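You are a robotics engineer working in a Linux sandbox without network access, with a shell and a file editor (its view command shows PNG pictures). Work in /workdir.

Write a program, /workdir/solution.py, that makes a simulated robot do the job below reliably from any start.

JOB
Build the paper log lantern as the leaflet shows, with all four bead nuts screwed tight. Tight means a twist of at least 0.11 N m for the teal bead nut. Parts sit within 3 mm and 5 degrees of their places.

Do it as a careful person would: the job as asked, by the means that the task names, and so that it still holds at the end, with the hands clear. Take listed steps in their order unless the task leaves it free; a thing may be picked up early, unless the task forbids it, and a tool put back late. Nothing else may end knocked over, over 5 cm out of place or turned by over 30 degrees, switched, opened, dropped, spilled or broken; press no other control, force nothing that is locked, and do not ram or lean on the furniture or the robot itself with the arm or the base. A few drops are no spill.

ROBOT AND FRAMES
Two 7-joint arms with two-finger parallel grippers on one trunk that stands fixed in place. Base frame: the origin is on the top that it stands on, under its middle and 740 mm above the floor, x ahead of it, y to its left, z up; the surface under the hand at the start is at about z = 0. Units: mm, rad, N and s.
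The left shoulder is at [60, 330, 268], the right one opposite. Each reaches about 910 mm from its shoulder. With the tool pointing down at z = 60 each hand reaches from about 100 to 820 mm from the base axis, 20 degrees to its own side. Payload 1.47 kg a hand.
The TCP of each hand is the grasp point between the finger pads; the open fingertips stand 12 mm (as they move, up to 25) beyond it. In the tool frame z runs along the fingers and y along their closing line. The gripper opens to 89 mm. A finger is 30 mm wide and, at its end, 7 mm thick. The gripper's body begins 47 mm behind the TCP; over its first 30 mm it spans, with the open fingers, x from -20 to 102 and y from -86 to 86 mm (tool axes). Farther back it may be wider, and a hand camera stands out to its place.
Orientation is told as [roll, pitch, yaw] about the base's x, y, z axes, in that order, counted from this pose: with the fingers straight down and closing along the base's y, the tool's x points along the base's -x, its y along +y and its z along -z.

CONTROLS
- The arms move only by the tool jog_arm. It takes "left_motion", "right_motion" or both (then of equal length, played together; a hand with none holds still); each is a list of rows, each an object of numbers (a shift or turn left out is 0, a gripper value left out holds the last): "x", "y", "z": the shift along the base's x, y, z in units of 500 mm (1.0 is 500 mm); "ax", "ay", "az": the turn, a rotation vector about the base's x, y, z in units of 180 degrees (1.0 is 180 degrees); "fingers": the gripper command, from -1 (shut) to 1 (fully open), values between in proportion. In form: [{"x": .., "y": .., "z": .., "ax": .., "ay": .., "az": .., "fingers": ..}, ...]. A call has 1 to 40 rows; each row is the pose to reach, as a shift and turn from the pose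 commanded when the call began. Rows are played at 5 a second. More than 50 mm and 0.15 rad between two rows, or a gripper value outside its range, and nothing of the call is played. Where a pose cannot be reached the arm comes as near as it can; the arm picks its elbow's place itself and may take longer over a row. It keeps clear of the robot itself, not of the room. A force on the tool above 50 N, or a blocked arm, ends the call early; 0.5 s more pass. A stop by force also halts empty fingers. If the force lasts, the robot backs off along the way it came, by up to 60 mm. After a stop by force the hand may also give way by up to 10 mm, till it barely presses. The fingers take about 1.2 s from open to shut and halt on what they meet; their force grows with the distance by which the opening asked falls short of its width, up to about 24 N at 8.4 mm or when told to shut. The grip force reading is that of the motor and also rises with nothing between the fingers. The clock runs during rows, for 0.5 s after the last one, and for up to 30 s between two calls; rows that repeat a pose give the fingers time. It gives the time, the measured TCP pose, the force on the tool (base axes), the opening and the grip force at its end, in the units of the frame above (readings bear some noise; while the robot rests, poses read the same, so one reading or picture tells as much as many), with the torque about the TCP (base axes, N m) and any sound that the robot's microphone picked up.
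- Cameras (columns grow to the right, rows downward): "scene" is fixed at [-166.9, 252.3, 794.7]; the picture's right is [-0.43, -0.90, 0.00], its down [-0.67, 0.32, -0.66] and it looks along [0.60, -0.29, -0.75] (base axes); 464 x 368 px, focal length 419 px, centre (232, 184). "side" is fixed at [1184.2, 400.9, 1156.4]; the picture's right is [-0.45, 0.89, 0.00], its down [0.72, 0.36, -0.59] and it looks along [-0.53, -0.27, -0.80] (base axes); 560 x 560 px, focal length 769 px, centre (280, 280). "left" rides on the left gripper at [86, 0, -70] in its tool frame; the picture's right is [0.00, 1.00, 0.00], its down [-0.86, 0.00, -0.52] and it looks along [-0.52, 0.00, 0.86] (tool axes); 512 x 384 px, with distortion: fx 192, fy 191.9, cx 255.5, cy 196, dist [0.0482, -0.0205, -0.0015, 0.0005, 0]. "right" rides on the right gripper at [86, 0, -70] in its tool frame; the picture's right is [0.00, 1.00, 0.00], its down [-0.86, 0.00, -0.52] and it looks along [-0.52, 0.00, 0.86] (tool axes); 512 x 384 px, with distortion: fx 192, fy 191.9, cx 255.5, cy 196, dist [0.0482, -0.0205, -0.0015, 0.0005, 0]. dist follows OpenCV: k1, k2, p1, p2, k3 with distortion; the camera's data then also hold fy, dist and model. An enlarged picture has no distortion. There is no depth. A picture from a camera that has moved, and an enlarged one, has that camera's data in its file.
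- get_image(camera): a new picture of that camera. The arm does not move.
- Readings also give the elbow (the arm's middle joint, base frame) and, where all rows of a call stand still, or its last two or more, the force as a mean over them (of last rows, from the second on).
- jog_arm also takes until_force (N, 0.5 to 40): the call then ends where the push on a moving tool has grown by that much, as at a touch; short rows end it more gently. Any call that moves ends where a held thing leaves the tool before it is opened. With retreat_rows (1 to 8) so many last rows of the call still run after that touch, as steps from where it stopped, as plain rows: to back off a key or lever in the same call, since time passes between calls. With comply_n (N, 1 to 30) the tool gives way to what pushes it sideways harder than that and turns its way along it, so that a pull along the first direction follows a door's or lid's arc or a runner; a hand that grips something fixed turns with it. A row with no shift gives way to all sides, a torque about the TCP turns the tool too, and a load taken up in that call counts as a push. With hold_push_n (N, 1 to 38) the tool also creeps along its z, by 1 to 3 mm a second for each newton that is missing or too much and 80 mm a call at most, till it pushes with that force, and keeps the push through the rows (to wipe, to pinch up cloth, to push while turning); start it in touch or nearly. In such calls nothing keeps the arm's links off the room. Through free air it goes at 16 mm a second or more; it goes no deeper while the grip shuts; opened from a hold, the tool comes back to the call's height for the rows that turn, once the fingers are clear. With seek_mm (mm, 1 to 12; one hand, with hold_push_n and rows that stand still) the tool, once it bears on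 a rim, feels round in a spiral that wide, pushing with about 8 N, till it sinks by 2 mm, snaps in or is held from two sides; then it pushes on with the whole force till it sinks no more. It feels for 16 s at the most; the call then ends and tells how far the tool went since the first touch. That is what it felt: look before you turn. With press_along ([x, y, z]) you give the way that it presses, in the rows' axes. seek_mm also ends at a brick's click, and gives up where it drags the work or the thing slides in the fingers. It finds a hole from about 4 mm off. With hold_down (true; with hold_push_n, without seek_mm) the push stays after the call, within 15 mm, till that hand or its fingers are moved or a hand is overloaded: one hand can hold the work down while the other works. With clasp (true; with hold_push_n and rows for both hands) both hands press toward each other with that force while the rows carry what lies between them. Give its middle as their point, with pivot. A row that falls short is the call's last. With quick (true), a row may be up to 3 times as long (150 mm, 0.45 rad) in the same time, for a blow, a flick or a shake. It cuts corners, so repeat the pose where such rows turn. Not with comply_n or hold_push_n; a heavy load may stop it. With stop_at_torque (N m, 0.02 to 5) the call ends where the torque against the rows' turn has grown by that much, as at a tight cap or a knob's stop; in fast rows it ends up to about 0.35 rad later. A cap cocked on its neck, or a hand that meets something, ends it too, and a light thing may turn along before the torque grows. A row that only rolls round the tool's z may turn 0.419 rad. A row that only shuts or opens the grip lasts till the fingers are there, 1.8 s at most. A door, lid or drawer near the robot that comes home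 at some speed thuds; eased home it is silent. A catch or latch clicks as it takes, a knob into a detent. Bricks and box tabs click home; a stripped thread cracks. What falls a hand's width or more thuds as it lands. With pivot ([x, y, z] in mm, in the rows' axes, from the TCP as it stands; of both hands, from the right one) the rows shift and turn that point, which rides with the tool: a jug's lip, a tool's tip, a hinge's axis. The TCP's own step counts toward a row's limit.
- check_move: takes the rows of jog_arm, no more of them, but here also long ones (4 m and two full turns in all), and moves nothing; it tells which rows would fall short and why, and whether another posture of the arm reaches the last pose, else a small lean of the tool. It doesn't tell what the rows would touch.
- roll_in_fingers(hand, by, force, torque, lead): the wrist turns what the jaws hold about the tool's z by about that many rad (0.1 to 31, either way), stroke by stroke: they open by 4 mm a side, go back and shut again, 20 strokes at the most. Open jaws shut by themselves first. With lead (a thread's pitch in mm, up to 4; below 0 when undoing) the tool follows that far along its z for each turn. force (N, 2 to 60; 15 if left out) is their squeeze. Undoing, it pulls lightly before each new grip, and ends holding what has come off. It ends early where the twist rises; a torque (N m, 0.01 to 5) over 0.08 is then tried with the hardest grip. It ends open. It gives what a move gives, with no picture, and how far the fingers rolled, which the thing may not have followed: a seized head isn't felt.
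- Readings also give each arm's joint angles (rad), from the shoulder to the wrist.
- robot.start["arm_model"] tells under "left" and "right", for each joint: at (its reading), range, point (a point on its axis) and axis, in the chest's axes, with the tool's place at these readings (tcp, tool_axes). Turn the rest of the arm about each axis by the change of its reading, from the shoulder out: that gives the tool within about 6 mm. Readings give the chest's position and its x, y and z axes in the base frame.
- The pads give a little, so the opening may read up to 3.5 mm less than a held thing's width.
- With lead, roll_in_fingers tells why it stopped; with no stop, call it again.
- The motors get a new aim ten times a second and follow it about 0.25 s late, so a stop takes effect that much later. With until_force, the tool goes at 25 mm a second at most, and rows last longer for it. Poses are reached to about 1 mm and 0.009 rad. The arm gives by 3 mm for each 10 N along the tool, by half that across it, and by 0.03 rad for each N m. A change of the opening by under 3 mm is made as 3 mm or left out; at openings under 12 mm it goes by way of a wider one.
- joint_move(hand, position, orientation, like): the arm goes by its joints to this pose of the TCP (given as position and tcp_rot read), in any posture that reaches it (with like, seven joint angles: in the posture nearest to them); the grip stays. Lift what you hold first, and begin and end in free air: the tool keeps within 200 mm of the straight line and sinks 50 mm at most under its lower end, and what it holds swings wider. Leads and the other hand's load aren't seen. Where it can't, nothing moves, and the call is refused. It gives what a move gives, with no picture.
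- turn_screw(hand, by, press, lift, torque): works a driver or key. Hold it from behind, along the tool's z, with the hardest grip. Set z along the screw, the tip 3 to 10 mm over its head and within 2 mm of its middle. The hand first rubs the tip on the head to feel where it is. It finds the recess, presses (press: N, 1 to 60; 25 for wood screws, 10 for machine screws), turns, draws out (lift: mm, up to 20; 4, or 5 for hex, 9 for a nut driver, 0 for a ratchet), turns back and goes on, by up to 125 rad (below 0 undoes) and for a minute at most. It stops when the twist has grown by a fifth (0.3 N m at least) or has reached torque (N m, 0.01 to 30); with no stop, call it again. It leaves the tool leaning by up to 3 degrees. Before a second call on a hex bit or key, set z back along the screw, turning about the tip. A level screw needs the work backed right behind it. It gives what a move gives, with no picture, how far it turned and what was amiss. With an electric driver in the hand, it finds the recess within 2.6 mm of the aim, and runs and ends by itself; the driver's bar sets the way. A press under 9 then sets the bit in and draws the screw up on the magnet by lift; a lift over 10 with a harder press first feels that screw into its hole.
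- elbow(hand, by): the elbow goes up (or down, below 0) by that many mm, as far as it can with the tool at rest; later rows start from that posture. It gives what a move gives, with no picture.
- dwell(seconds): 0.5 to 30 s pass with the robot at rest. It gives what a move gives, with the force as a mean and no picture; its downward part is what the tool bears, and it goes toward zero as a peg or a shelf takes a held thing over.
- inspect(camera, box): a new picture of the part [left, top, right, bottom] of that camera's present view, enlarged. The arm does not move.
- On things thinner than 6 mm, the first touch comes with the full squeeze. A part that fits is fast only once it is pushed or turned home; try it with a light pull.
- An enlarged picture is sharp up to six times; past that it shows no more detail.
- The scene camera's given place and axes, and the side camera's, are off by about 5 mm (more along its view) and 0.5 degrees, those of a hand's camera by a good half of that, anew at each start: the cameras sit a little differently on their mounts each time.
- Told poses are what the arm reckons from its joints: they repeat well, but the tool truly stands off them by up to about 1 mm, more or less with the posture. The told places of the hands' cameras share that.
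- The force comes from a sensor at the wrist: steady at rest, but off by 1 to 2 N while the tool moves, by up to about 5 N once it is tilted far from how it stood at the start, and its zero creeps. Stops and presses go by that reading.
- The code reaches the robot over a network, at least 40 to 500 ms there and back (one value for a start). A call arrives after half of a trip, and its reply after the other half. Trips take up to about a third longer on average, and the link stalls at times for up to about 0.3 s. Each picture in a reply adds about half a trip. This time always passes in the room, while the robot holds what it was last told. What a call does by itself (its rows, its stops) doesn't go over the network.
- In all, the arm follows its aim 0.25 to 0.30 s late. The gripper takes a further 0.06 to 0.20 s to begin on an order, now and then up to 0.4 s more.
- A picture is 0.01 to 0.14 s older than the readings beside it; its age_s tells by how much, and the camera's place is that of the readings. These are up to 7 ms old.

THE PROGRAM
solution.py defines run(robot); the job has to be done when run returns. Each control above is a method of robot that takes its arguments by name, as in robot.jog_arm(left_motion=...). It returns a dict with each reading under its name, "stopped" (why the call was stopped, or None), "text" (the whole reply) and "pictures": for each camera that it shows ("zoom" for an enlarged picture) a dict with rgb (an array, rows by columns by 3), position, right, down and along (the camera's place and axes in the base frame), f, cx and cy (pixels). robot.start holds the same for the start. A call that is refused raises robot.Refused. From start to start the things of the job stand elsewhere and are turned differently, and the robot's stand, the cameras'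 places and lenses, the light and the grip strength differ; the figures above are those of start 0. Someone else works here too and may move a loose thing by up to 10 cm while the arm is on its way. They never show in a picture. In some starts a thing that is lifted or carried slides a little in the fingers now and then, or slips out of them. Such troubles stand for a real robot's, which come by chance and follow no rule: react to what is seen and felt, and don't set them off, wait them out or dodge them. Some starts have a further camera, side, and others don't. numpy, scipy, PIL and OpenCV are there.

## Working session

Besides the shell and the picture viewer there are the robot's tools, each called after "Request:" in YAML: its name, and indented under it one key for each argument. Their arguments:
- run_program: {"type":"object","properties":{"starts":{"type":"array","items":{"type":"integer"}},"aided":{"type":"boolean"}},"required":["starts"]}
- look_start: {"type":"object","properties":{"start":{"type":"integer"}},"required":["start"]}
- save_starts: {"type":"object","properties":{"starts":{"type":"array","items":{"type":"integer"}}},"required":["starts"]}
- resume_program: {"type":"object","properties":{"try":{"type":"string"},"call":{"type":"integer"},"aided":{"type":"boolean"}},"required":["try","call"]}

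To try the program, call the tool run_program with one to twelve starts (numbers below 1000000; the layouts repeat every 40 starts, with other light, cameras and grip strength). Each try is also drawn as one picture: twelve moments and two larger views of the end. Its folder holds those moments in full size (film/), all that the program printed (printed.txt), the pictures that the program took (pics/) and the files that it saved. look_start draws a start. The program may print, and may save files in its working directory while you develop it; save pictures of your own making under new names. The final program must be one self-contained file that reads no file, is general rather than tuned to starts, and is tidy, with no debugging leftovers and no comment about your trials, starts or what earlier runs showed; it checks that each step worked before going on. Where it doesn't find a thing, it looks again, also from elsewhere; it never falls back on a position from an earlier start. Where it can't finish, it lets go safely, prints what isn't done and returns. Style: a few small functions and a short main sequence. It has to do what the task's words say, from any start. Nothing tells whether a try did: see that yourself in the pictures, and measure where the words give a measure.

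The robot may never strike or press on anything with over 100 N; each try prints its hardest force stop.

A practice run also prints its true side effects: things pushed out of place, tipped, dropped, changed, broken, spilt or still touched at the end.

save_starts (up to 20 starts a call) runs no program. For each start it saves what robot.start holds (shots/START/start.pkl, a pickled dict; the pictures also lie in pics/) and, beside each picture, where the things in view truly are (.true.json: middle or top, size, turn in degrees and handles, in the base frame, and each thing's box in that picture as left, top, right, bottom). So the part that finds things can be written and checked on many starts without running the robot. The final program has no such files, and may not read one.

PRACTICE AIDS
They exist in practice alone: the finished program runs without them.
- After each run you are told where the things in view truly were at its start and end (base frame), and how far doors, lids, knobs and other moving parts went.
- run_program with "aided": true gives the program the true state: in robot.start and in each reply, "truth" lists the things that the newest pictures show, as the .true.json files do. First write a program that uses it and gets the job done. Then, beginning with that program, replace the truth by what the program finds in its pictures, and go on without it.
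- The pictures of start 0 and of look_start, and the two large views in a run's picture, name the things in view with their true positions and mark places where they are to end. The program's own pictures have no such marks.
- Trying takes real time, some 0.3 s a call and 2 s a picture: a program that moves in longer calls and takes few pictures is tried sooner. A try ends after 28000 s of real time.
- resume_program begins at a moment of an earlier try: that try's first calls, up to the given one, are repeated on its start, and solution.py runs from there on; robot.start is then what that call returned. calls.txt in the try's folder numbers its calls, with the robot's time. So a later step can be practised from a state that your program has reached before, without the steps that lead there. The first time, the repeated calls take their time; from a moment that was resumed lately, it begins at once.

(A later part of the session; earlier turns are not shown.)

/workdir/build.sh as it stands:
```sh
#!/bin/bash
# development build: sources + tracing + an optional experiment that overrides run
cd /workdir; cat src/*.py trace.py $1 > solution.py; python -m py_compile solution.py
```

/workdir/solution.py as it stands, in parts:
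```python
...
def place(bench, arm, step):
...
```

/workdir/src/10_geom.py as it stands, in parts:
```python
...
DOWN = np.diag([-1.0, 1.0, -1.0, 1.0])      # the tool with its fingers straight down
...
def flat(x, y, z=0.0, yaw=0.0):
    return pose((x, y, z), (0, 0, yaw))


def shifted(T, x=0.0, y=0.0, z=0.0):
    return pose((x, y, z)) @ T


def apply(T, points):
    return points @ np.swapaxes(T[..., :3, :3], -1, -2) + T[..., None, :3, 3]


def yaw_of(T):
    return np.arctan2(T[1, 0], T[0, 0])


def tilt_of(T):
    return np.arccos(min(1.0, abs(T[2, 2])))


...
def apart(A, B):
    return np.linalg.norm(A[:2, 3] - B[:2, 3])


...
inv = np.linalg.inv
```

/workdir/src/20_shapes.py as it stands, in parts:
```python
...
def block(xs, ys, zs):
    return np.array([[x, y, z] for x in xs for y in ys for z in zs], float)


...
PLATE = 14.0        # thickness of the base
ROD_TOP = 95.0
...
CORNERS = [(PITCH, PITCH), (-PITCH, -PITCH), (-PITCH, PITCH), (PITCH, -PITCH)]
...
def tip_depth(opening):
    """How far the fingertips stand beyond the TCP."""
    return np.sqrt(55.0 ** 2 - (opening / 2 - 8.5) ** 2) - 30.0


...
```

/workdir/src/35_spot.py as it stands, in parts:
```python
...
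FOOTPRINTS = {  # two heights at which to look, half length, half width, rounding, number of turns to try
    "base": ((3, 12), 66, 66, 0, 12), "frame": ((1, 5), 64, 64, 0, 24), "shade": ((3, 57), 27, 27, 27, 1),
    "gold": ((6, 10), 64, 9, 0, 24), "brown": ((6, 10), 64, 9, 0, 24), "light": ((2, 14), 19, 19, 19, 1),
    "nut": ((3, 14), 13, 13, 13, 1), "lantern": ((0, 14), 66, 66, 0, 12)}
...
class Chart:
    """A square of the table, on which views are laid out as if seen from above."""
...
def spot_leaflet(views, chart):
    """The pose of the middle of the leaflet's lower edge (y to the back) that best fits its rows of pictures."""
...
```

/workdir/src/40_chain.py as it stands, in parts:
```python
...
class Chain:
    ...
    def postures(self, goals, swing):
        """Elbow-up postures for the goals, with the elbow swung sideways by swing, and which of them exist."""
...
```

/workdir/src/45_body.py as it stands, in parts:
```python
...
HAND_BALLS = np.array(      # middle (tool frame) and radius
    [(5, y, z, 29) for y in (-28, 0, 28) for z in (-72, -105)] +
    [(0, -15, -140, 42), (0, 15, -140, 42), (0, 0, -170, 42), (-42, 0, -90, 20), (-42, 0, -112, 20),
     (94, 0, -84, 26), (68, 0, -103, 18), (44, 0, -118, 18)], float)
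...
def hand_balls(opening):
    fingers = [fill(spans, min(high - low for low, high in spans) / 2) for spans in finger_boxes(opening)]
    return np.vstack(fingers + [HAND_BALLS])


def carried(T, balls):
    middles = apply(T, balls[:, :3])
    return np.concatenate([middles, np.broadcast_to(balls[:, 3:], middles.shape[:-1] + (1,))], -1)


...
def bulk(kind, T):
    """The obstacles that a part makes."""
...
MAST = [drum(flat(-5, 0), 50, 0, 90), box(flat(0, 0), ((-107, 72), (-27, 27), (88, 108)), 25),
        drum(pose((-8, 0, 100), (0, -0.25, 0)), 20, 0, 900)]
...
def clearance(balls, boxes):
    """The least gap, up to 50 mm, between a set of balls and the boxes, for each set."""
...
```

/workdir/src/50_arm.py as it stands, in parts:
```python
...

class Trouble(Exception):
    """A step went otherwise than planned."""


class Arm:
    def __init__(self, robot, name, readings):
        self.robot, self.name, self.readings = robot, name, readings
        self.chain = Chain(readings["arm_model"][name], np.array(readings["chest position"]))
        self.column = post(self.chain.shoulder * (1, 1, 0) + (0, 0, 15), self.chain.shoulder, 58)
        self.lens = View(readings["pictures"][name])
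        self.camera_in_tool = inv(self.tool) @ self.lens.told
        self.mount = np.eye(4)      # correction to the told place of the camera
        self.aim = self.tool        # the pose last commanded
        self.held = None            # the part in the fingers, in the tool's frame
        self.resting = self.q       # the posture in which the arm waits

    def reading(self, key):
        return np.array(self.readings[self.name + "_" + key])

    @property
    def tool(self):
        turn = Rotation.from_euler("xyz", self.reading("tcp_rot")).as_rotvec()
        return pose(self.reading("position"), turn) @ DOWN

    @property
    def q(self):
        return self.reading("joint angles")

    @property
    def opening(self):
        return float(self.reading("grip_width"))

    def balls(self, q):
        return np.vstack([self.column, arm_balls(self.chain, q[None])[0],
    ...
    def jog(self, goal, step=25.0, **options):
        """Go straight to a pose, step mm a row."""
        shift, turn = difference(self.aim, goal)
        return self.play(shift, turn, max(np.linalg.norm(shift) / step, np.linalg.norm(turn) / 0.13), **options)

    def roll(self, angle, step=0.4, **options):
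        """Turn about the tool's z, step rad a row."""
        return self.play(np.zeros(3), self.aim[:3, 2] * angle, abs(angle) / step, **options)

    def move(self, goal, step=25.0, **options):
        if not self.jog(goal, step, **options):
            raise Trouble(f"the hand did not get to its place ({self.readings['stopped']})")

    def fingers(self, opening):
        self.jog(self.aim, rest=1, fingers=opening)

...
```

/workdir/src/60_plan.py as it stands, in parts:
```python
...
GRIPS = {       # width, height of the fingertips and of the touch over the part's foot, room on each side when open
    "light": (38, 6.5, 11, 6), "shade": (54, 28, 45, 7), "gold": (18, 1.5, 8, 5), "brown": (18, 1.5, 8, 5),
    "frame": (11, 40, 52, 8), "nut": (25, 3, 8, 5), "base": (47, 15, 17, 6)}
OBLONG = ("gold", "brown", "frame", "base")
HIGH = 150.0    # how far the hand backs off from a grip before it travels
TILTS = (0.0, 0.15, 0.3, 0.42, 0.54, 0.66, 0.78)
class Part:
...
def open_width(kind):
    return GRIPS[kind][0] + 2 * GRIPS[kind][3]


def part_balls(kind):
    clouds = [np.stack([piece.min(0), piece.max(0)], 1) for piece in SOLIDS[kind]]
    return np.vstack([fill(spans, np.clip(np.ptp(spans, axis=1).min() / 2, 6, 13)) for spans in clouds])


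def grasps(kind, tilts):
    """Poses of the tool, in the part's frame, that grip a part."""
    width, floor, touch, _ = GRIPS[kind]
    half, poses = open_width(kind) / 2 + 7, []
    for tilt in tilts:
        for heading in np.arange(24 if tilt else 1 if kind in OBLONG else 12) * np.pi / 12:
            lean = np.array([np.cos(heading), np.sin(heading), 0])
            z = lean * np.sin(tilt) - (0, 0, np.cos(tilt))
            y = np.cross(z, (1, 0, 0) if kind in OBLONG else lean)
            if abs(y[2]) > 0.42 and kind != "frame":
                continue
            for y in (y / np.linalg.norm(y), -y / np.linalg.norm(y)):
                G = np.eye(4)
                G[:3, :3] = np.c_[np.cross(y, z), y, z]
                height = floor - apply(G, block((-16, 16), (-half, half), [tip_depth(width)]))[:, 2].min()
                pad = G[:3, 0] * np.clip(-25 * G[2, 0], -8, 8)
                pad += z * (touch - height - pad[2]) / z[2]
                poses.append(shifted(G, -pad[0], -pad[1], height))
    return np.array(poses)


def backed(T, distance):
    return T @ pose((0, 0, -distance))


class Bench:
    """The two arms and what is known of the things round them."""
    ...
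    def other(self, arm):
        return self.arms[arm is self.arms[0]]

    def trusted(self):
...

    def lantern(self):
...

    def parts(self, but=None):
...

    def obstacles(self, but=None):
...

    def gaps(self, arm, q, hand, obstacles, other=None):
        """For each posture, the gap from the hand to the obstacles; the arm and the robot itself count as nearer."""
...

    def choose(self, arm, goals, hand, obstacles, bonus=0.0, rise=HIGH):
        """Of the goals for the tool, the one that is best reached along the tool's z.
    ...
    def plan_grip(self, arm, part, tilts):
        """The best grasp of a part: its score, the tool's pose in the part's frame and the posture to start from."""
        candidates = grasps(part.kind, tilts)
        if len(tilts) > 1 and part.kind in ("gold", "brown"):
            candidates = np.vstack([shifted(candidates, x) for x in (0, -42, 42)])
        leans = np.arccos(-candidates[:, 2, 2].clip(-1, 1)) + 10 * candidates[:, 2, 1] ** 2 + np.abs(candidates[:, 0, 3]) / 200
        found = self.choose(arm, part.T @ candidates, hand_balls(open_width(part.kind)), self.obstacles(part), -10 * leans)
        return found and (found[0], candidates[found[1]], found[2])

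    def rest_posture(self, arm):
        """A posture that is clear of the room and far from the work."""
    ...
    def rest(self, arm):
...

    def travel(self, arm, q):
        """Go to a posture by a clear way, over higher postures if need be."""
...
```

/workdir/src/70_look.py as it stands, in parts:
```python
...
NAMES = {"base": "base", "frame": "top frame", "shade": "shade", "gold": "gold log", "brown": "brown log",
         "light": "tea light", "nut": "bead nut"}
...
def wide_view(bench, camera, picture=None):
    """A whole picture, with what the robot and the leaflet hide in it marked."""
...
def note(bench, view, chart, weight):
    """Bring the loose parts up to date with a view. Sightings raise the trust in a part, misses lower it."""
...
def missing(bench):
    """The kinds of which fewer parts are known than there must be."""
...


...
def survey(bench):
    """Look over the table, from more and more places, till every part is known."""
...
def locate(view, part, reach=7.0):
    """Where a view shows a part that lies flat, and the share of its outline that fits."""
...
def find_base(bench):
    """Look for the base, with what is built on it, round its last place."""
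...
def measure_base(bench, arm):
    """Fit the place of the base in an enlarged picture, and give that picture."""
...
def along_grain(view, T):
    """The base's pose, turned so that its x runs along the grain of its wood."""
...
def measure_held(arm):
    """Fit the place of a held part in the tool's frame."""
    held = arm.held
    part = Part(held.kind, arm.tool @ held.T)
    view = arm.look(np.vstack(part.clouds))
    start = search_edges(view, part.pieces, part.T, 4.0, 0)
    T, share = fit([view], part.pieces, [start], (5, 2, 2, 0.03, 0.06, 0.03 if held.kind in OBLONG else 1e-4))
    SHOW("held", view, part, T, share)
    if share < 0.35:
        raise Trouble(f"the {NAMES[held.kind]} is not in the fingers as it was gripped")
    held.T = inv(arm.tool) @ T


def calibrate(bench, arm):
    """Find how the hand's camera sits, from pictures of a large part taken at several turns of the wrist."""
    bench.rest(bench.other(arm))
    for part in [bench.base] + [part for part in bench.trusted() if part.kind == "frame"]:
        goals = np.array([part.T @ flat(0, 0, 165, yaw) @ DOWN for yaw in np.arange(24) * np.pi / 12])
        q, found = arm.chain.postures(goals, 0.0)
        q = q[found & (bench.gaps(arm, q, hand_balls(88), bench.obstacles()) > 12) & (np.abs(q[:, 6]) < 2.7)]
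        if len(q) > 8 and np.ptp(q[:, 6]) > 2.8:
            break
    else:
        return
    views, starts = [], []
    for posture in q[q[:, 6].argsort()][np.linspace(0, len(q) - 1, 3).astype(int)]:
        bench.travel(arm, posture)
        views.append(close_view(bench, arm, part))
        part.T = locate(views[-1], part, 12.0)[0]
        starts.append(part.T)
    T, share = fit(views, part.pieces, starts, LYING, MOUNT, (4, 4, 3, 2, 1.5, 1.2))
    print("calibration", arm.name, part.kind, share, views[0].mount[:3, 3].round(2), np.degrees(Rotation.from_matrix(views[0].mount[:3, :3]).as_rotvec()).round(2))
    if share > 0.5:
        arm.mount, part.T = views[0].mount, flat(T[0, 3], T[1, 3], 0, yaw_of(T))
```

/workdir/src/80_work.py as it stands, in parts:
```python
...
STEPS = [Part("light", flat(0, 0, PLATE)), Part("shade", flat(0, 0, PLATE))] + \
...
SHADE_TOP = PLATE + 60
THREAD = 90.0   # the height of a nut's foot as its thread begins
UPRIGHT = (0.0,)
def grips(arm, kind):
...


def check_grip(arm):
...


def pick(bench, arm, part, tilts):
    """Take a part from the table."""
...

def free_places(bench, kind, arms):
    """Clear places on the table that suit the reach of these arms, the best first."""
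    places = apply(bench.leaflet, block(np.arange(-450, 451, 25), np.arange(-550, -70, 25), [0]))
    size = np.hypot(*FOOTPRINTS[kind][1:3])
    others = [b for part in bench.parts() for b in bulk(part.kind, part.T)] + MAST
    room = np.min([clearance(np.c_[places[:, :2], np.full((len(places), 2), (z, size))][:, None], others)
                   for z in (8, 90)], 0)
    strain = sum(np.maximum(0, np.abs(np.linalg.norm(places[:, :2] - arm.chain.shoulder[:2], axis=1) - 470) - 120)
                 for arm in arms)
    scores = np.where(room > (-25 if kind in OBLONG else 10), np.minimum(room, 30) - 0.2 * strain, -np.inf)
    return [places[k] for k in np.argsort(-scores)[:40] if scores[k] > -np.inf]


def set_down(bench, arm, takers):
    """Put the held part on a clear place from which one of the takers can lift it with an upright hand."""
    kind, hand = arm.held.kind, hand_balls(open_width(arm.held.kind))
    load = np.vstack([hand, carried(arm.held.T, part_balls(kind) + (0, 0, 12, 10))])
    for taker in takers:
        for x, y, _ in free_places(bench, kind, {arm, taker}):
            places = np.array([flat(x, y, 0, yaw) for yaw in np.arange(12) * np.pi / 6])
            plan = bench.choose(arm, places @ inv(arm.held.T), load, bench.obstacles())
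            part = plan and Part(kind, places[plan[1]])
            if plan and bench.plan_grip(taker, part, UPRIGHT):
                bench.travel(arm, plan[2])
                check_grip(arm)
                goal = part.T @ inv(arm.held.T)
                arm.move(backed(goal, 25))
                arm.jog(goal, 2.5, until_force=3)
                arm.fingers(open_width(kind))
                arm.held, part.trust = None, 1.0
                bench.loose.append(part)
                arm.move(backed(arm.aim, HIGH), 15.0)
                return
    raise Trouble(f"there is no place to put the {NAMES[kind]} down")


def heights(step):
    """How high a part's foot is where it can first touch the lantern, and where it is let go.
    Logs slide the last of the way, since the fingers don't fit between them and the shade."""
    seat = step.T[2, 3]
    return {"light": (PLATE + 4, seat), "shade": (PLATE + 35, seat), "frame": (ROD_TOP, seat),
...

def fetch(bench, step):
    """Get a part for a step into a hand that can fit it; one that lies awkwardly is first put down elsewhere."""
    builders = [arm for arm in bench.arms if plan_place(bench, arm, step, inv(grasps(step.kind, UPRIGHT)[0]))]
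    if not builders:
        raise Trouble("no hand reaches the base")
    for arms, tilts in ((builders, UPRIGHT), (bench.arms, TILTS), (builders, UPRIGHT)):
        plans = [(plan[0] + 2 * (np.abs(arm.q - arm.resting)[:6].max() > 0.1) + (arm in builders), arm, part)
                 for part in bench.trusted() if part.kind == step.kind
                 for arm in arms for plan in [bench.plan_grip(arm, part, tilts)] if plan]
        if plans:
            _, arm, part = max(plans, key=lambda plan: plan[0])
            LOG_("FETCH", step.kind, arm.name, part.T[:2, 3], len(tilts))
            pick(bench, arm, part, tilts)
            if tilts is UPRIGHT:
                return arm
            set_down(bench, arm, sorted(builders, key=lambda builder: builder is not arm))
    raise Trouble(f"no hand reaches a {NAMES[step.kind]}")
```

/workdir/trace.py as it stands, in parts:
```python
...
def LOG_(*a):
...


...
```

View /workdir/pics/m.png

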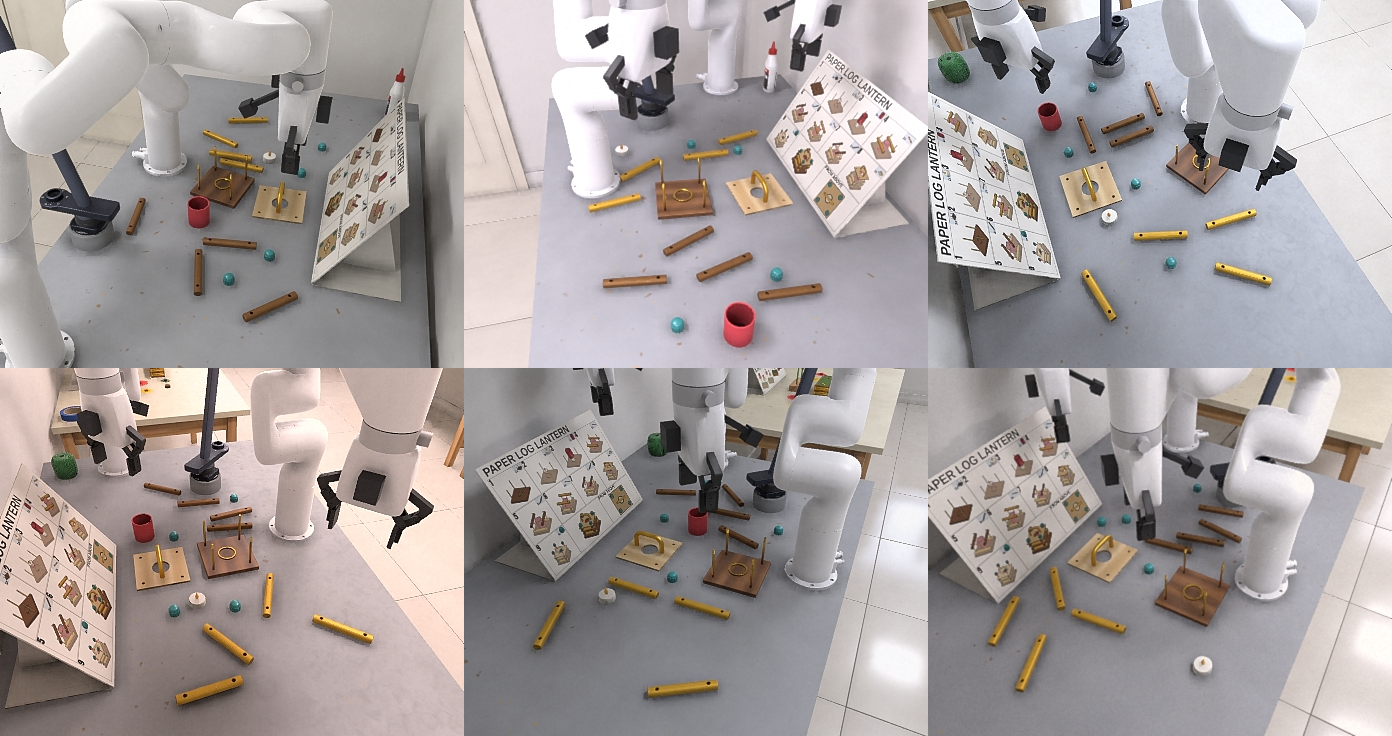

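```bash
cd /workdir; grep "jog_arm 4 rows" runs/019_start12/trace.txt | sed 's/.*F=/F=/' | awk '{print $3,$6}' | tr '\n' ';'; echo; grep -E "rows to \[0 0 0\]" runs/020_start12/trace.txt | sed 's/.*rows to .0 0 0. f=None//' | cut -c1-200
```

```text
5.2] -0.01];5.3] 0.17];4.9] 0.18];4.6] 0.2];4.5] 0.27];4.5] 0.31];3.2] 0.25];3.5] 0.22];3.0] 0.2];2.9] 0.14];3.6] 0.22];3.7] 0.32];3.0] 0.3];2.2] 0.2];2.8] 0.19];1.9] 0.14];1.7] 0.15];2.2] 0.26];3.2] 0.25];1.9] 0.24];1.5] 0.26];1.2] 0.24];0.5] 0.19];0.2] 0.15];0.4] 0.21];0.2] 0.14];0.2] 0.15];0.1] 0.24];0.6] 0.18];0.5] 0.17];0.0] 0.19];-0.1] 0.0];
  ->  p=[404.3, 218.6, 112.8] r=[-0.002, -0.002, -0.098] F=[-0.2, -0.1, 0.1] M=[0.03, -0.05, 0.13] w=24.8/25.9 
  ->  p=[405.6, 218.4, 113.5] r=[0.002, -0.003, 1.244] F=[-0.6, 0.5, 0.5] M=[0.04, 0.0, -0.15] w=24.0/25.8 
  ->  p=[406.9, 216.8, 113.2] r=[0.002, -0.003, -0.096] F=[-0.7, -0.8, 5.0] M=[0.02, 0.03, 0.27] w=24.4/26.0 
  ->  p=[407.4, 216.1, 113.1] r=[-0.002, -0.002, 1.367] F=[-2.4, 0.8, 0.2] M=[0.02, -0.07, -0.13] w=24.4/26.2 
  ->  p=[408.7, 215.0, 112.9] r=[0.0, -0.007, -0.094] F=[-0.8, -0.4, 5.4] M=[-0.04, 0.0, 0.21] w=24.8/25.5 
  ->  p=[409.6, 214.3, 113.4] r=[-0.002, -0.003, 1.365] F=[-0.3, 0.0, 0.4] M=[0.01, 0.02, -0.17] w=24.4/26.1 
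 {'stop_at_torque': 0.17} -> stopped in row 2 (right hand): the torque grew by the amount asked; the commanded pose is now the measured one p=[411.5, 213.8, 114.2] r=[0.0, -0.002, 0.881] F=[-1.0, 0.8,
  ->  p=[411.9, 211.4, 112.7] r=[0.002, -0.004, 1.353] F=[-1.2, -0.4, 0.3] M=[0.02, -0.09, -0.13] w=24.4/25.9 
  ->  p=[414.0, 210.9, 112.7] r=[0.005, 0.0, -0.082] F=[0.8, -0.4, 5.5] M=[0.0, 0.04, 0.28] w=24.4/26.1 
```

```bash
cd /workdir; python - <<'E'
s=open('src/80_work.py').read()
a=s.index('def free_places'); b=s.index('def fetch')
s=s[:a]+'''def free_places(bench, kind, arms):
    """Clear places on the table that suit the reach of these arms, the best first."""
    places = apply(bench.leaflet, block(np.arange(-450, 451, 20), np.arange(-540, -70, 20), [0]))
    size = np.hypot(*FOOTPRINTS[kind][1:3])
    others = [b for part in bench.parts() for b in bulk(part.kind, part.T)]
    room = np.min([clearance(np.c_[places[:, :2], np.full((len(places), 2), (z, size))][:, None], others + MAST)
                   for z in (8, 90)], 0)
    strain = sum(np.maximum(0, np.abs(np.linalg.norm(places[:, :2] - arm.chain.shoulder[:2], axis=1) - 470) - 120)
                 for arm in arms)
    scores = np.where(room > (-25 if kind in OBLONG else 10), np.minimum(room, 30) - 0.2 * strain, -np.inf)
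    return [places[k] for k in np.argsort(-scores)[:40] if scores[k] > -np.inf]


def set_down(bench, arm, takers):
    """Put the held part on a clear place from which one of the takers can lift it with an upright hand."""
    kind, hand = arm.held.kind, hand_balls(open_width(arm.held.kind))
    load = np.vstack([hand, carried(arm.held.T, part_balls(kind) + (0, 0, 12, 10))])
    for taker in takers:
        for x, y, _ in free_places(bench, kind, bench.arms if kind == "base" else {arm, taker}):
            places = np.array([flat(x, y, 0, yaw) for yaw in np.arange(12) * np.pi / 6])
            plan = bench.choose(arm, places @ inv(arm.held.T), load, bench.obstacles())
            part = plan and Part(kind, places[plan[1]])
            if plan and (not cramped(bench, part) if kind == "base" else bench.plan_grip(taker, part, UPRIGHT)):
                bench.travel(arm, plan[2])
                check_grip(arm)
                goal = part.T @ inv(arm.held.T)
                arm.move(backed(goal, 25))
                arm.jog(goal, 2.5, until_force=3)
                arm.fingers(open_width(kind))
                arm.held, part.trust = None, 1.0
                bench.loose.append(part)
                arm.move(backed(arm.aim, HIGH), 15.0)
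                return
    raise Trouble(f"there is no place to put the {NAMES[kind]} down")


def cramped(bench, base):
    """Whether the base is too near a shoulder for that arm to work on it, or for the other to get past."""
    return min(np.linalg.norm(base.T[:2, 3] - arm.chain.shoulder[:2]) for arm in bench.arms) < 260


def heights(step):
    """How high a part's foot is where it can first touch the lantern, and where it is let go.
    Logs slide the last of the way, since the fingers don't fit between them and the shade."""
    seat = step.T[2, 3]
    return {"light": (PLATE + 4, seat), "shade": (PLATE + 35, seat), "frame": (ROD_TOP, seat),
            "nut": (ROD_TOP, THREAD)}.get(step.kind, (ROD_TOP, SHADE_TOP + 1))


def plan_stroke(bench, arm, step):
    """The postures, in the order of tightening, of the widest clear turn of the hand round a nut."""
    q, found = arm.chain.postures(np.array([bench.base.T @ step.T @ flat(0, 0, 30, yaw) @ DOWN for yaw in (0, 3)]), 0.0)
    q = np.c_[np.tile(q[found.argmax(), :6], (25, 1)), np.linspace(-2.4, 2.4, 25) * arm.chain.signs[6]]
    clear = found.any() & (bench.gaps(arm, q, HAND_BALLS, bench.obstacles()) > 2)
    runs = [np.append(clear[k:], False).argmin() for k in range(len(q))]
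    return q[np.argmax(runs):][:max(runs)]


def plan_place(bench, arm, step, held):
    """The best way to bring a held part to its place: score, the part's pose on the base, the posture to start from."""
    yaws = np.arange(0, 6.2, np.pi if step.kind in OBLONG else np.pi / 12)
    if step.kind == "nut":
        stroke = plan_stroke(bench, arm, step)
        if len(stroke) < 9:
            return None
        yaws = [yaw_of(inv(bench.base.T) @ tool @ held) for tool in arm.chain.tool(stroke[:-5][:8])]
    places = np.array([shifted(step.T, z=heights(step)[1] - step.T[2, 3]) @ flat(0, 0, 0, yaw) for yaw in yaws])
    found = bench.choose(arm, bench.base.T @ places @ inv(held), hand_balls(GRIPS[step.kind][0] + 8), bench.obstacles(),
                         rise=max(40, HIGH - 25 - places[0, 2, 3]))
    return found and (found[0], places[found[1]], found[2])


'''+s[b:]+'''

# ---------------------------------------------------------------- building

def insert(bench, arm, step):
    """Bring the held part down into its seat or onto its rods, feeling whether it goes in."""
    plan = plan_place(bench, arm, step, arm.held.T)
    if not plan:
        raise Trouble("the base is out of reach")
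    bench.travel(arm, plan[2])
    entry, release = heights(step)

    def goal(x, y, z):
        return bench.base.T @ flat(x, y, z, yaw_of(plan[1])) @ inv(arm.held.T)

    for nudge in ((0, 0), (0, 0), (1, 1), (-1, -1), (1, -1), (-1, 1)):
        check_grip(arm)
        if step.kind in ("gold", "brown"):
            arm.move(goal(0, 0, ROD_TOP + 30))
        measure_base(bench, arm)
        measure_held(arm)
        x, y = step.T[:2, 3] + nudge
        arm.move(goal(x, y, ROD_TOP + 8))
        arm.move(goal(x, y, entry + 4))
        arm.jog(goal(x, y, release - 0.5), 1.2, until_force=3)
        check_grip(arm)
        short = (arm.tool @ arm.held.T)[2, 3] - release
        LOG_("   seat", step.kind, round(short, 2))
        if short < 1.8:
            measure_held(arm)
            return
        arm.move(shifted(arm.aim, z=ROD_TOP + 30 - release - short), 8.0)
    raise Trouble(f"the {NAMES[step.kind]} does not go in")


def screw(bench, arm, step):
    """Run the nut down its rod, stroke by stroke, and tighten it. The fingertips stay well over the frame."""
    first, last = plan_stroke(bench, arm, step)[[0, -1], 6] * arm.chain.signs[6]
    axis = np.r_[(arm.tool @ arm.held.T)[:2, 3], step.T[2, 3] + 5 + tip_depth(GRIPS["nut"][0])]
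    arm.roll(1.0)
    turned, seated = 1.0, False
    for _ in range(int(60 / (last - first)) + 3):
        arm.fingers(GRIPS["nut"][0] + 8)
        arm.held = None
        arm.move(flat(*axis, yaw_of(arm.aim @ DOWN)) @ DOWN)
        arm.roll(first - arm.spin)
        arm.fingers(0)
        if not grips(arm, "nut"):
            break
        arm.jog(shifted(arm.aim, z=-2.5 if seated else -1))
        if seated and tighten(arm):
            return
        start = arm.spin
        if not seated:
            arm.roll(last - start, stop_at_torque=0.08)
        turned += arm.spin - start
        seated = not seated and bool(arm.readings["stopped"]) and turned > 25
        LOG_("   turned", turned, seated)
    raise Trouble("the bead nut does not come tight")


def tighten(arm):
    """Turn a seated nut on in short steps till the twist is well over the one asked for."""
    twists = [0.0]
    while len(twists) < 9 and np.mean(twists[-2:]) < 0.19:
        arm.roll(0.12, 0.05)
        twists.append(arm.reading("moment")[2])
    LOG_("   twists", np.round(twists, 2).tolist())
    return np.mean(twists[-2:]) >= 0.19 or np.mean(twists[-4:]) >= 0.14


def let_go(arm, kind):
    arm.fingers(GRIPS[kind][0] + 8)
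    arm.held = None
    arm.move(shifted(arm.aim, z=195 - arm.aim[2, 3]), 10.0)


def confirm(bench, arm, step):
    """See that a part that was let go sits in its place."""
    bench.built.append(step)
    if step.kind == "frame":
        bench.base.pieces = bench.base.pieces + [apply(step.T, piece) for piece in step.pieces]
    if step.kind in ("gold", "brown"):
        arm.move(shifted(arm.aim, *(bench.base.T[:2, 3] - arm.aim[:2, 3])))
    view = measure_base(bench, arm)
    if step.kind == "light":
        bench.base.T = along_grain(view, bench.base.T)
    part = bench.lantern()[-1]
    T, share = locate(view, part, 2.0)
    LOG_("   CONFIRM", step.kind, round(share, 2), round(apart(T, part.T), 1))


def move_base(bench):
    """Carry the base, by a rod, to a place with more room round it."""
    bench.loose.append(bench.base)
    plans = [(plan[0], arm) for arm in bench.arms for plan in [bench.plan_grip(arm, bench.base, TILTS)] if plan]
    part, bench.base = bench.base, None
    if plans:
        arm = max(plans, key=lambda plan: plan[0])[1]
        pick(bench, arm, part, TILTS)
        set_down(bench, arm, [arm])


def find_parts(bench):
    """Make sure that every part is known, and that the base has room round it."""
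    if missing(bench):
        survey(bench)
    if not bench.base:
        bases = [part for part in bench.trusted() if part.kind == "base"]
        if not bases:
            raise Trouble("the base is nowhere to be seen")
        bench.base = max(bases, key=lambda part: part.trust)
        bench.loose = [part for part in bench.loose if part.kind != "base"]


def recover(bench):
    """After a trouble: lift the hands, put down what they still hold and see where the base is."""
    for arm in bench.arms:
        if arm.held and not grips(arm, arm.held.kind):
            arm.held = None
        if not arm.held and arm.reading("finger_force") > 4:
            arm.fingers(arm.opening + 8)
        if arm.aim[2, 3] < 170:
            arm.jog(backed(arm.aim, 185 - arm.aim[2, 3]), 10.0)
        if arm.held:
            set_down(bench, arm, [arm, bench.other(arm)])
    if bench.base:
        find_base(bench)


def prepare(bench, _):
    find_parts(bench)
    for arm in bench.arms:
        if arm.mount is UNKNOWN:
            calibrate(bench, arm)
    if cramped(bench, bench.base):
        move_base(bench)
        find_parts(bench)


def add_part(bench, step):
    find_parts(bench)
    arm = fetch(bench, step)
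    insert(bench, arm, step)
    if step.kind == "nut":
        screw(bench, arm, step)
    let_go(arm, step.kind)
    confirm(bench, arm, step)


def attempt(bench, task, step=None):
    for tries in range(6):
        try:
            if tries:
                recover(bench)
            return task(bench, step) or True
        except Trouble as trouble:
            print("trouble:", trouble)
            LOG_("TROUBLE", trouble)
    return False


def find_room(bench):
    views = [wide_view(bench, camera, picture) for camera, picture in bench.robot.start["pictures"].items()]
    bench.leaflet, score = spot_leaflet(views, Chart((350, 0), 700, 8))
    chart = Chart(apply(bench.leaflet, np.array([[0, -260, 0]]))[0], 600, 4)
    for view in views:
        note(bench, view, chart, 0.5)
    for arm in bench.arms:
        arm.resting = bench.rest_posture(arm)
    survey(bench)


def run(robot):
    bench = Bench(robot)
    find_room(bench)
    if attempt(bench, prepare):
        all(attempt(bench, add_part, step) for step in STEPS)
    for arm in bench.arms:
        bench.rest(arm)
    left = [NAMES[step.kind] for step in STEPS[len(bench.built):]]
    print("not done: " + ", ".join(left) if left else "the lantern is built")
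'''
open('src/80_work.py','w').write(s)

s=open('src/50_arm.py').read()
s=s.replace('''    @property
    def opening(self):''','''    @property
    def spin(self):
        """The last joint's angle, counted about the tool's z."""
        return self.q[6] * self.chain.signs[6]

    @property
    def opening(self):''')
s=s.replace('''self.mount = np.eye(4)      # correction''','''self.mount = UNKNOWN        # correction''')
s=s.replace('''class Trouble(''','''UNKNOWN = np.eye(4)


class Trouble(''')
open('src/50_arm.py','w').write(s)

s=open('src/60_plan.py').read()
s=s.replace('"base": (47, 15, 17, 6)}','"base": (5, 48, 68, 8)}')
s=s.replace('''            if abs(y[2]) > 0.42 and kind != "frame":''','''            if abs(y[2]) > {"frame": 1, "base": 0.01}.get(kind, 0.42):''')
s=s.replace('''        leans = np.arccos(-candidates[:, 2, 2].clip(-1, 1)) + 10 * candidates[:, 2, 1] ** 2 + np.abs(candidates[:, 0, 3]) / 200
        found = self.choose(arm, part.T @ candidates, hand_balls(open_width(part.kind)), self.obstacles(part), -10 * leans)
''','''        obstacles = self.obstacles(part)
        if part.kind == "base":
            candidates = np.vstack([flat(x, y, 0, np.arctan2(x, -y)) @ candidates for x, y in CORNERS])
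            obstacles += bulk("base", part.T)
        leans = np.arccos(-candidates[:, 2, 2].clip(-1, 1)) + 10 * candidates[:, 2, 1] ** 2 + np.abs(candidates[:, 0, 3]) / 200
        found = self.choose(arm, part.T @ candidates, hand_balls(open_width(part.kind)), obstacles, -10 * leans)
''')
open('src/60_plan.py','w').write(s)

s=open('src/70_look.py').read()
s=s.replace('''    if share < 0.35:
        raise Trouble(f"the {NAMES[held.kind]} is not in the fingers as it was gripped")
    held.T = inv(arm.tool) @ T
''','''    if share < 0.55 or tilt_of(T) > 0.06:
        raise Trouble(f"the {NAMES[held.kind]} has shifted in the fingers")
    held.T = inv(arm.tool) @ (T if held.kind in OBLONG else flat(*T[:3, 3], yaw_of(T)))
''')
s=s.replace('''    print("calibration", arm.name''','''    LOG_("calibration", arm.name''')
open('src/70_look.py','w').write(s)
E
./build.sh; cat > plantest5.py <<'E'
from plantest import *
for i in (1,2,7,18,21,23,26,33,37,38):
    b=bench(i); base=b.base; b.base=None; b.loose.append(base); base.trust=1
    plans=[(p[0],a,p) for a in b.arms for p in [b.plan_grip(a,base,TILTS)] if p]
    if not plans: print(i,'NONE'); continue
    _,arm,p=max(plans,key=lambda x:x[0]); G=p[1]
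    b.loose.remove(base); held=inv(G); kind='base'
    load=np.vstack([hand_balls(open_width(kind)),carried(held,part_balls(kind)+(0,0,12,10))])
    t0=time.time()
    for n,(x,y,_) in enumerate(free_places(b,kind,b.arms)):
        places=np.array([flat(x,y,0,yaw) for yaw in np.arange(12)*np.pi/6])
        plan=b.choose(arm,places@inv(held),load,b.obstacles())
        if plan and not cramped(b,Part(kind,places[plan[1]])): break
    else: print(i,'no place'); continue
    b.base=Part(kind,places[plan[1]])
    gr=[(q.kind,q.T[:2,3].round().tolist()) for q in b.loose if not any(b.plan_grip(a,q,UPRIGHT) for a in b.arms)]
    b.loose=[]; out=[]
    for step in STEPS:
        out.append(''.join(a.name[0] for a in b.arms if plan_place(b,a,step,inv(grasps(step.kind,UPRIGHT)[0]))) or '!!'); b.built.append(step)
    print(i,arm.name,round(p[0],1),'tilt',round(np.degrees(tilt_of(G))),n,base.T[:2,3],'->',b.base.T[:2,3].round(),[round(float(np.linalg.norm(b.base.T[:2,3]-a.chain.shoulder[:2]))) for a in b.arms],' '.join(out),gr,flush=True)
E
python plantest5.py
```

```text
1 right 8.2 tilt 0 1 [252. 265.] -> [ 322. -226.] [615, 282] lr lr lr lr lr lr lr lr lr lr lr lr lr lr lr [('gold', [277.0, 372.0]), ('gold', [234.0, 413.0]), ('gold', [180.0, 491.0])]
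2 no place
7 left 5.3 tilt 0 0 [234. 389.] -> [-202.  116.] [338, 517] l l l l l l l l l l l l l l l [('brown', [72.0, 182.0]), ('nut', [103.0, -3.0])]
18 right 8.2 tilt 0 13 [259. 238.] -> [-113.  135.] [261, 497] l l l l l l l l l l l !! l lr l [('brown', [151.0, 182.0]), ('brown', [95.0, 154.0]), ('brown', [96.0, 38.0])]
21 right 8.3 tilt 0 20 [230. 272.] -> [-109.  116.] [273, 477] l l l l l !! l l l !! l !! l lr l [('nut', [136.0, -173.0])]
23 right 8.3 tilt 0 0 [226. 263.] -> [209. -44.] [403, 322] lr lr lr lr lr lr lr lr lr lr lr lr lr lr lr [('gold', [180.0, 405.0]), ('brown', [120.0, 162.0])]
26 right 8.2 tilt 0 0 [211. 137.] -> [ 418. -230.] [665, 372] lr lr lr lr lr r lr lr lr r lr lr lr lr r [('gold', [198.0, 300.0]), ('gold', [173.0, 487.0])]
33 no place
37 right 8.3 tilt 0 0 [284. 254.] -> [ 434. -254.] [693, 382] lr lr lr r lr r lr r lr r lr r lr lr r [('gold', [193.0, 431.0])]
38 no place
```

Request:
run_program:
  starts: [12,0,3,4]

```text
start 12: the program ran to its end; ended at 1314 s after 697 calls; force stops 0; side effects: none; picture: runs/021_start12/film.png
truly, at the start (base frame, mm): lantern base middle [407.0, 153.0, 48.0], turned -40.0 degrees; battery tea light middle [305.0, -6.0, 18.0], turned 3.0 degrees; red card shade middle [552.0, -160.0, 30.0], turned -89.0 degrees; gold paper log middle [698.0, 161.0, 8.0], turned -58.0 degrees; gold paper log middle [695.0, -206.0, 8.0], turned -132.0 degrees; brown paper log middle [109.0, -46.0, 8.0], turned -74.0 degrees; brown paper log middle [252.0, 111.0, 8.0], turned -96.0 degrees; gold paper log middle [554.0, 104.0, 8.0], turned 118.0 degrees; gold paper log middle [681.0, 23.0, 8.0], turned -169.0 degrees; brown paper log middle [225.0, -126.0, 8.0], turned 41.0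 degrees; brown paper log middle [169.0, 69.0, 8.0], turned -82.0 degrees; lantern top frame middle [440.0, -110.0, 30.0], turned 3.0 degrees; teal bead nut middle [559.0, -50.0, 11.0], turned 150.0 degrees; teal bead nut middle [511.0, 0.0, 11.0], turned -27.0 degrees; teal bead nut middle [408.0, -221.0, 11.0], turned 87.0 degrees; teal bead nut middle [329.0, -85.0, 11.0], turned 177.0 degrees
truly, at the end (base frame, mm): lantern base middle [404.0, 152.0, 48.0], turned -45.0 degrees; battery tea light middle [405.0, 152.0, 32.0], turned 33.0 degrees; red card shade middle [405.0, 151.0, 44.0], turned -58.0 degrees; gold paper log middle [371.0, 118.0, 22.0], turned 135.0 degrees; gold paper log middle [437.0, 184.0, 54.0], turned -45.0 degrees; brown paper log middle [371.0, 185.0, 38.0], turned 45.0 degrees; brown paper log middle [371.0, 185.0, 70.0], turned -135.0 degrees; gold paper log middle [437.0, 185.0, 22.0], turned -45.0 degrees; gold paper log middle [371.0, 118.0, 54.0], turned 135.0 degrees; brown paper log middle [437.0, 118.0, 38.0], turned 46.0 degrees; brown paper log middle [437.0, 118.0, 70.0], turned -135.0 degrees; lantern top frame middle [404.0, 151.0, 108.0], turned -45.0 degrees; teal bead nut middle [404.0, 218.0, 95.0], turned 180.0 degrees; teal bead nut middle [338.0, 151.0, 95.0], turned 170.0 degrees; teal bead nut middle [405.0, 85.0, 95.0], turned 51.0 degrees; teal bead nut middle [471.0, 152.0, 95.0], turned 164.0 degrees
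trouble: the bead nut does not go in
the lantern is built

start 0: the program ran to its end; ended at 855 s after 290 calls; force stops 0; side effects: none; picture: runs/021_start0/film.png
truly, at the start (base frame, mm): lantern base middle [436.0, 95.0, 48.0], turned -93.0 degrees; battery tea light middle [690.0, -94.0, 18.0], turned -56.0 degrees; red card shade middle [376.0, -111.0, 30.0], turned -133.0 degrees; gold paper log middle [564.0, 28.0, 8.0], turned -86.0 degrees; gold paper log middle [629.0, 29.0, 8.0], turned -91.0 degrees; brown paper log middle [330.0, 27.0, 8.0], turned -89.0 degrees; brown paper log middle [262.0, 27.0, 8.0], turned -63.0 degrees; gold paper log middle [686.0, 80.0, 8.0], turned -92.0 degrees; gold paper log middle [800.0, 130.0, 8.0], turned 32.0 degrees; brown paper log middle [286.0, -117.0, 8.0], turned -117.0 degrees; brown paper log middle [142.0, -10.0, 8.0], turned 153.0 degrees; lantern top frame middle [510.0, -139.0, 30.0], turned -76.0 degrees; teal bead nut middle [631.0, -76.0, 11.0], turned -13.0 degrees; teal bead nut middle [638.0, 140.0, 11.0], turned 149.0 degrees; teal bead nut middle [376.0, 204.0, 11.0], turned 128.0 degrees; teal bead nut middle [98.0, -123.0, 11.0], turned 178.0 degrees
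truly, at the end (base frame, mm): lantern base middle [436.0, 95.0, 48.0], turned -93.0 degrees; battery tea light middle [690.0, -94.0, 18.0], turned -56.0 degrees; red card shade middle [376.0, -111.0, 30.0], turned -133.0 degrees; gold paper log middle [564.0, 28.0, 8.0], turned -86.0 degrees; gold paper log middle [629.0, 29.0, 8.0], turned -91.0 degrees; brown paper log middle [330.0, 27.0, 8.0], turned -89.0 degrees; brown paper log middle [262.0, 27.0, 8.0], turned -63.0 degrees; gold paper log middle [686.0, 80.0, 8.0], turned -92.0 degrees; gold paper log middle [800.0, 130.0, 8.0], turned 32.0 degrees; brown paper log middle [286.0, -117.0, 8.0], turned -117.0 degrees; brown paper log middle [142.0, -10.0, 8.0], turned 153.0 degrees; lantern top frame middle [510.0, -139.0, 30.0], turned -76.0 degrees; teal bead nut middle [631.0, -76.0, 11.0], turned -13.0 degrees; teal bead nut middle [638.0, 140.0, 11.0], turned 149.0 degrees; teal bead nut middle [376.0, 204.0, 11.0], turned 128.0 degrees; teal bead nut middle [98.0, -123.0, 11.0], turned 178.0 degrees
trouble: no hand reaches a tea light
trouble: no hand reaches a tea light
trouble: no hand reaches a tea light
trouble: no hand reaches a tea light
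trouble: no hand reaches a tea light
trouble: no hand reaches a tea light
not done: tea light, shade, gold log, gold log, brown log, brown log, gold log, gold log, brown log, brown log, top frame, bead nut, bead nut, bead nut, bead nut

start 3: the program ran to its end; ended at 534 s after 346 calls; force stops 0; side effects: none; picture: runs/021_start3/film.png
truly, at the start (base frame, mm): lantern base middle [450.0, 28.0, 48.0], turned 180.0 degrees; battery tea light middle [325.0, 8.0, 18.0], turned 31.0 degrees; red card shade middle [223.0, -78.0, 30.0], turned 164.0 degrees; gold paper log middle [605.0, 40.0, 8.0], turned 130.0 degrees; gold paper log middle [711.0, 216.0, 8.0], turned -179.0 degrees; brown paper log middle [509.0, 174.0, 8.0], turned -22.0 degrees; brown paper log middle [257.0, 174.0, 8.0], turned -55.0 degrees; gold paper log middle [636.0, -112.0, 8.0], turned 149.0 degrees; gold paper log middle [770.0, 74.0, 8.0], turned 34.0 degrees; brown paper log middle [194.0, -187.0, 8.0], turned 166.0 degrees; brown paper log middle [148.0, 127.0, 8.0], turned 68.0 degrees; lantern top frame middle [449.0, -142.0, 30.0], turned -179.0 degrees; teal bead nut middle [703.0, -196.0, 11.0], turned -173.0 degrees; teal bead nut middle [683.0, 16.0, 11.0], turned 179.0 degrees; teal bead nut middle [134.0, -66.0, 11.0], turned 17.0 degrees; teal bead nut middle [298.0, -64.0, 11.0], turned 167.0 degrees
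truly, at the end (base frame, mm): lantern base middle [449.0, 30.0, 48.0], turned -178.0 degrees; battery tea light middle [449.0, 31.0, 32.0], turned 18.0 degrees; red card shade middle [449.0, 30.0, 44.0], turned -164.0 degrees; gold paper log middle [447.0, 78.0, 22.0], turned -178.0 degrees; gold paper log middle [451.0, -17.0, 22.0], turned -178.0 degrees; brown paper log middle [496.0, 33.0, 38.0], turned -88.0 degrees; brown paper log middle [257.0, 174.0, 8.0], turned -55.0 degrees; gold paper log middle [448.0, 77.0, 54.0], turned -178.0 degrees; gold paper log middle [-31.0, 175.0, 8.0], turned 150.0 degrees; brown paper log middle [403.0, 28.0, 38.0], turned -88.0 degrees; brown paper log middle [148.0, 127.0, 8.0], turned 68.0 degrees; lantern top frame middle [449.0, -142.0, 30.0], turned -179.0 degrees; teal bead nut middle [703.0, -196.0, 11.0], turned -173.0 degrees; teal bead nut middle [683.0, 16.0, 11.0], turned 179.0 degrees; teal bead nut middle [134.0, -66.0, 11.0], turned 17.0 degrees; teal bead nut middle [298.0, -64.0, 11.0], turned 167.0 degrees
trouble: the tea light is gone from its place
trouble: there is no clear way for the arm
trouble: there is no clear way for the arm
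trouble: there is no clear way for the arm
trouble: there is no clear way for the arm
trouble: there is no clear way for the arm
trouble: there is no clear way for the arm
not done: gold log, brown log, brown log, top frame, bead nut, bead nut, bead nut, bead nut

start 4: the program ran to its end; ended at 838 s after 310 calls; force stops 0; side effects: none; picture: runs/021_start4/film.png
truly, at the start (base frame, mm): lantern base middle [439.0, 31.0, 48.0], turned -178.0 degrees; battery tea light middle [845.0, -92.0, 18.0], turned -49.0 degrees; red card shade middle [302.0, -91.0, 30.0], turned -82.0 degrees; gold paper log middle [747.0, 155.0, 8.0], turned 146.0 degrees; gold paper log middle [671.0, -116.0, 8.0], turned 178.0 degrees; brown paper log middle [110.0, -127.0, 8.0], turned -34.0 degrees; brown paper log middle [292.0, 138.0, 8.0], turned -125.0 degrees; gold paper log middle [520.0, 208.0, 8.0], turned -60.0 degrees; gold paper log middle [762.0, -17.0, 8.0], turned -180.0 degrees; brown paper log middle [266.0, -1.0, 8.0], turned -29.0 degrees; brown paper log middle [287.0, -159.0, 8.0], turned 175.0 degrees; lantern top frame middle [478.0, -126.0, 30.0], turned -179.0 degrees; teal bead nut middle [549.0, 41.0, 11.0], turned 154.0 degrees; teal bead nut middle [649.0, -34.0, 11.0], turned -148.0 degrees; teal bead nut middle [168.0, -14.0, 11.0], turned -33.0 degrees; teal bead nut middle [179.0, 117.0, 11.0], turned 174.0 degrees
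truly, at the end (base frame, mm): lantern base middle [439.0, 31.0, 48.0], turned -178.0 degrees; battery tea light middle [845.0, -92.0, 18.0], turned -49.0 degrees; red card shade middle [302.0, -91.0, 30.0], turned -82.0 degrees; gold paper log middle [747.0, 155.0, 8.0], turned 146.0 degrees; gold paper log middle [671.0, -116.0, 8.0], turned 178.0 degrees; brown paper log middle [110.0, -127.0, 8.0], turned -34.0 degrees; brown paper log middle [292.0, 138.0, 8.0], turned -125.0 degrees; gold paper log middle [520.0, 208.0, 8.0], turned -60.0 degrees; gold paper log middle [762.0, -17.0, 8.0], turned -180.0 degrees; brown paper log middle [266.0, -1.0, 8.0], turned -29.0 degrees; brown paper log middle [287.0, -159.0, 8.0], turned 175.0 degrees; lantern top frame middle [478.0, -126.0, 30.0], turned -179.0 degrees; teal bead nut middle [549.0, 41.0, 11.0], turned 154.0 degrees; teal bead nut middle [649.0, -34.0, 11.0], turned -148.0 degrees; teal bead nut middle [168.0, -14.0, 11.0], turned -33.0 degrees; teal bead nut middle [179.0, 117.0, 11.0], turned 174.0 degrees
trouble: no hand reaches a tea light
trouble: no hand reaches a tea light
trouble: no hand reaches a tea light
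trouble: no hand reaches a tea light
trouble: no hand reaches a tea light
trouble: no hand reaches a tea light
not done: tea light, shade, gold log, gold log, brown log, brown log, gold log, gold log, brown log, brown log, top frame, bead nut, bead nut, bead nut, bead nut
```

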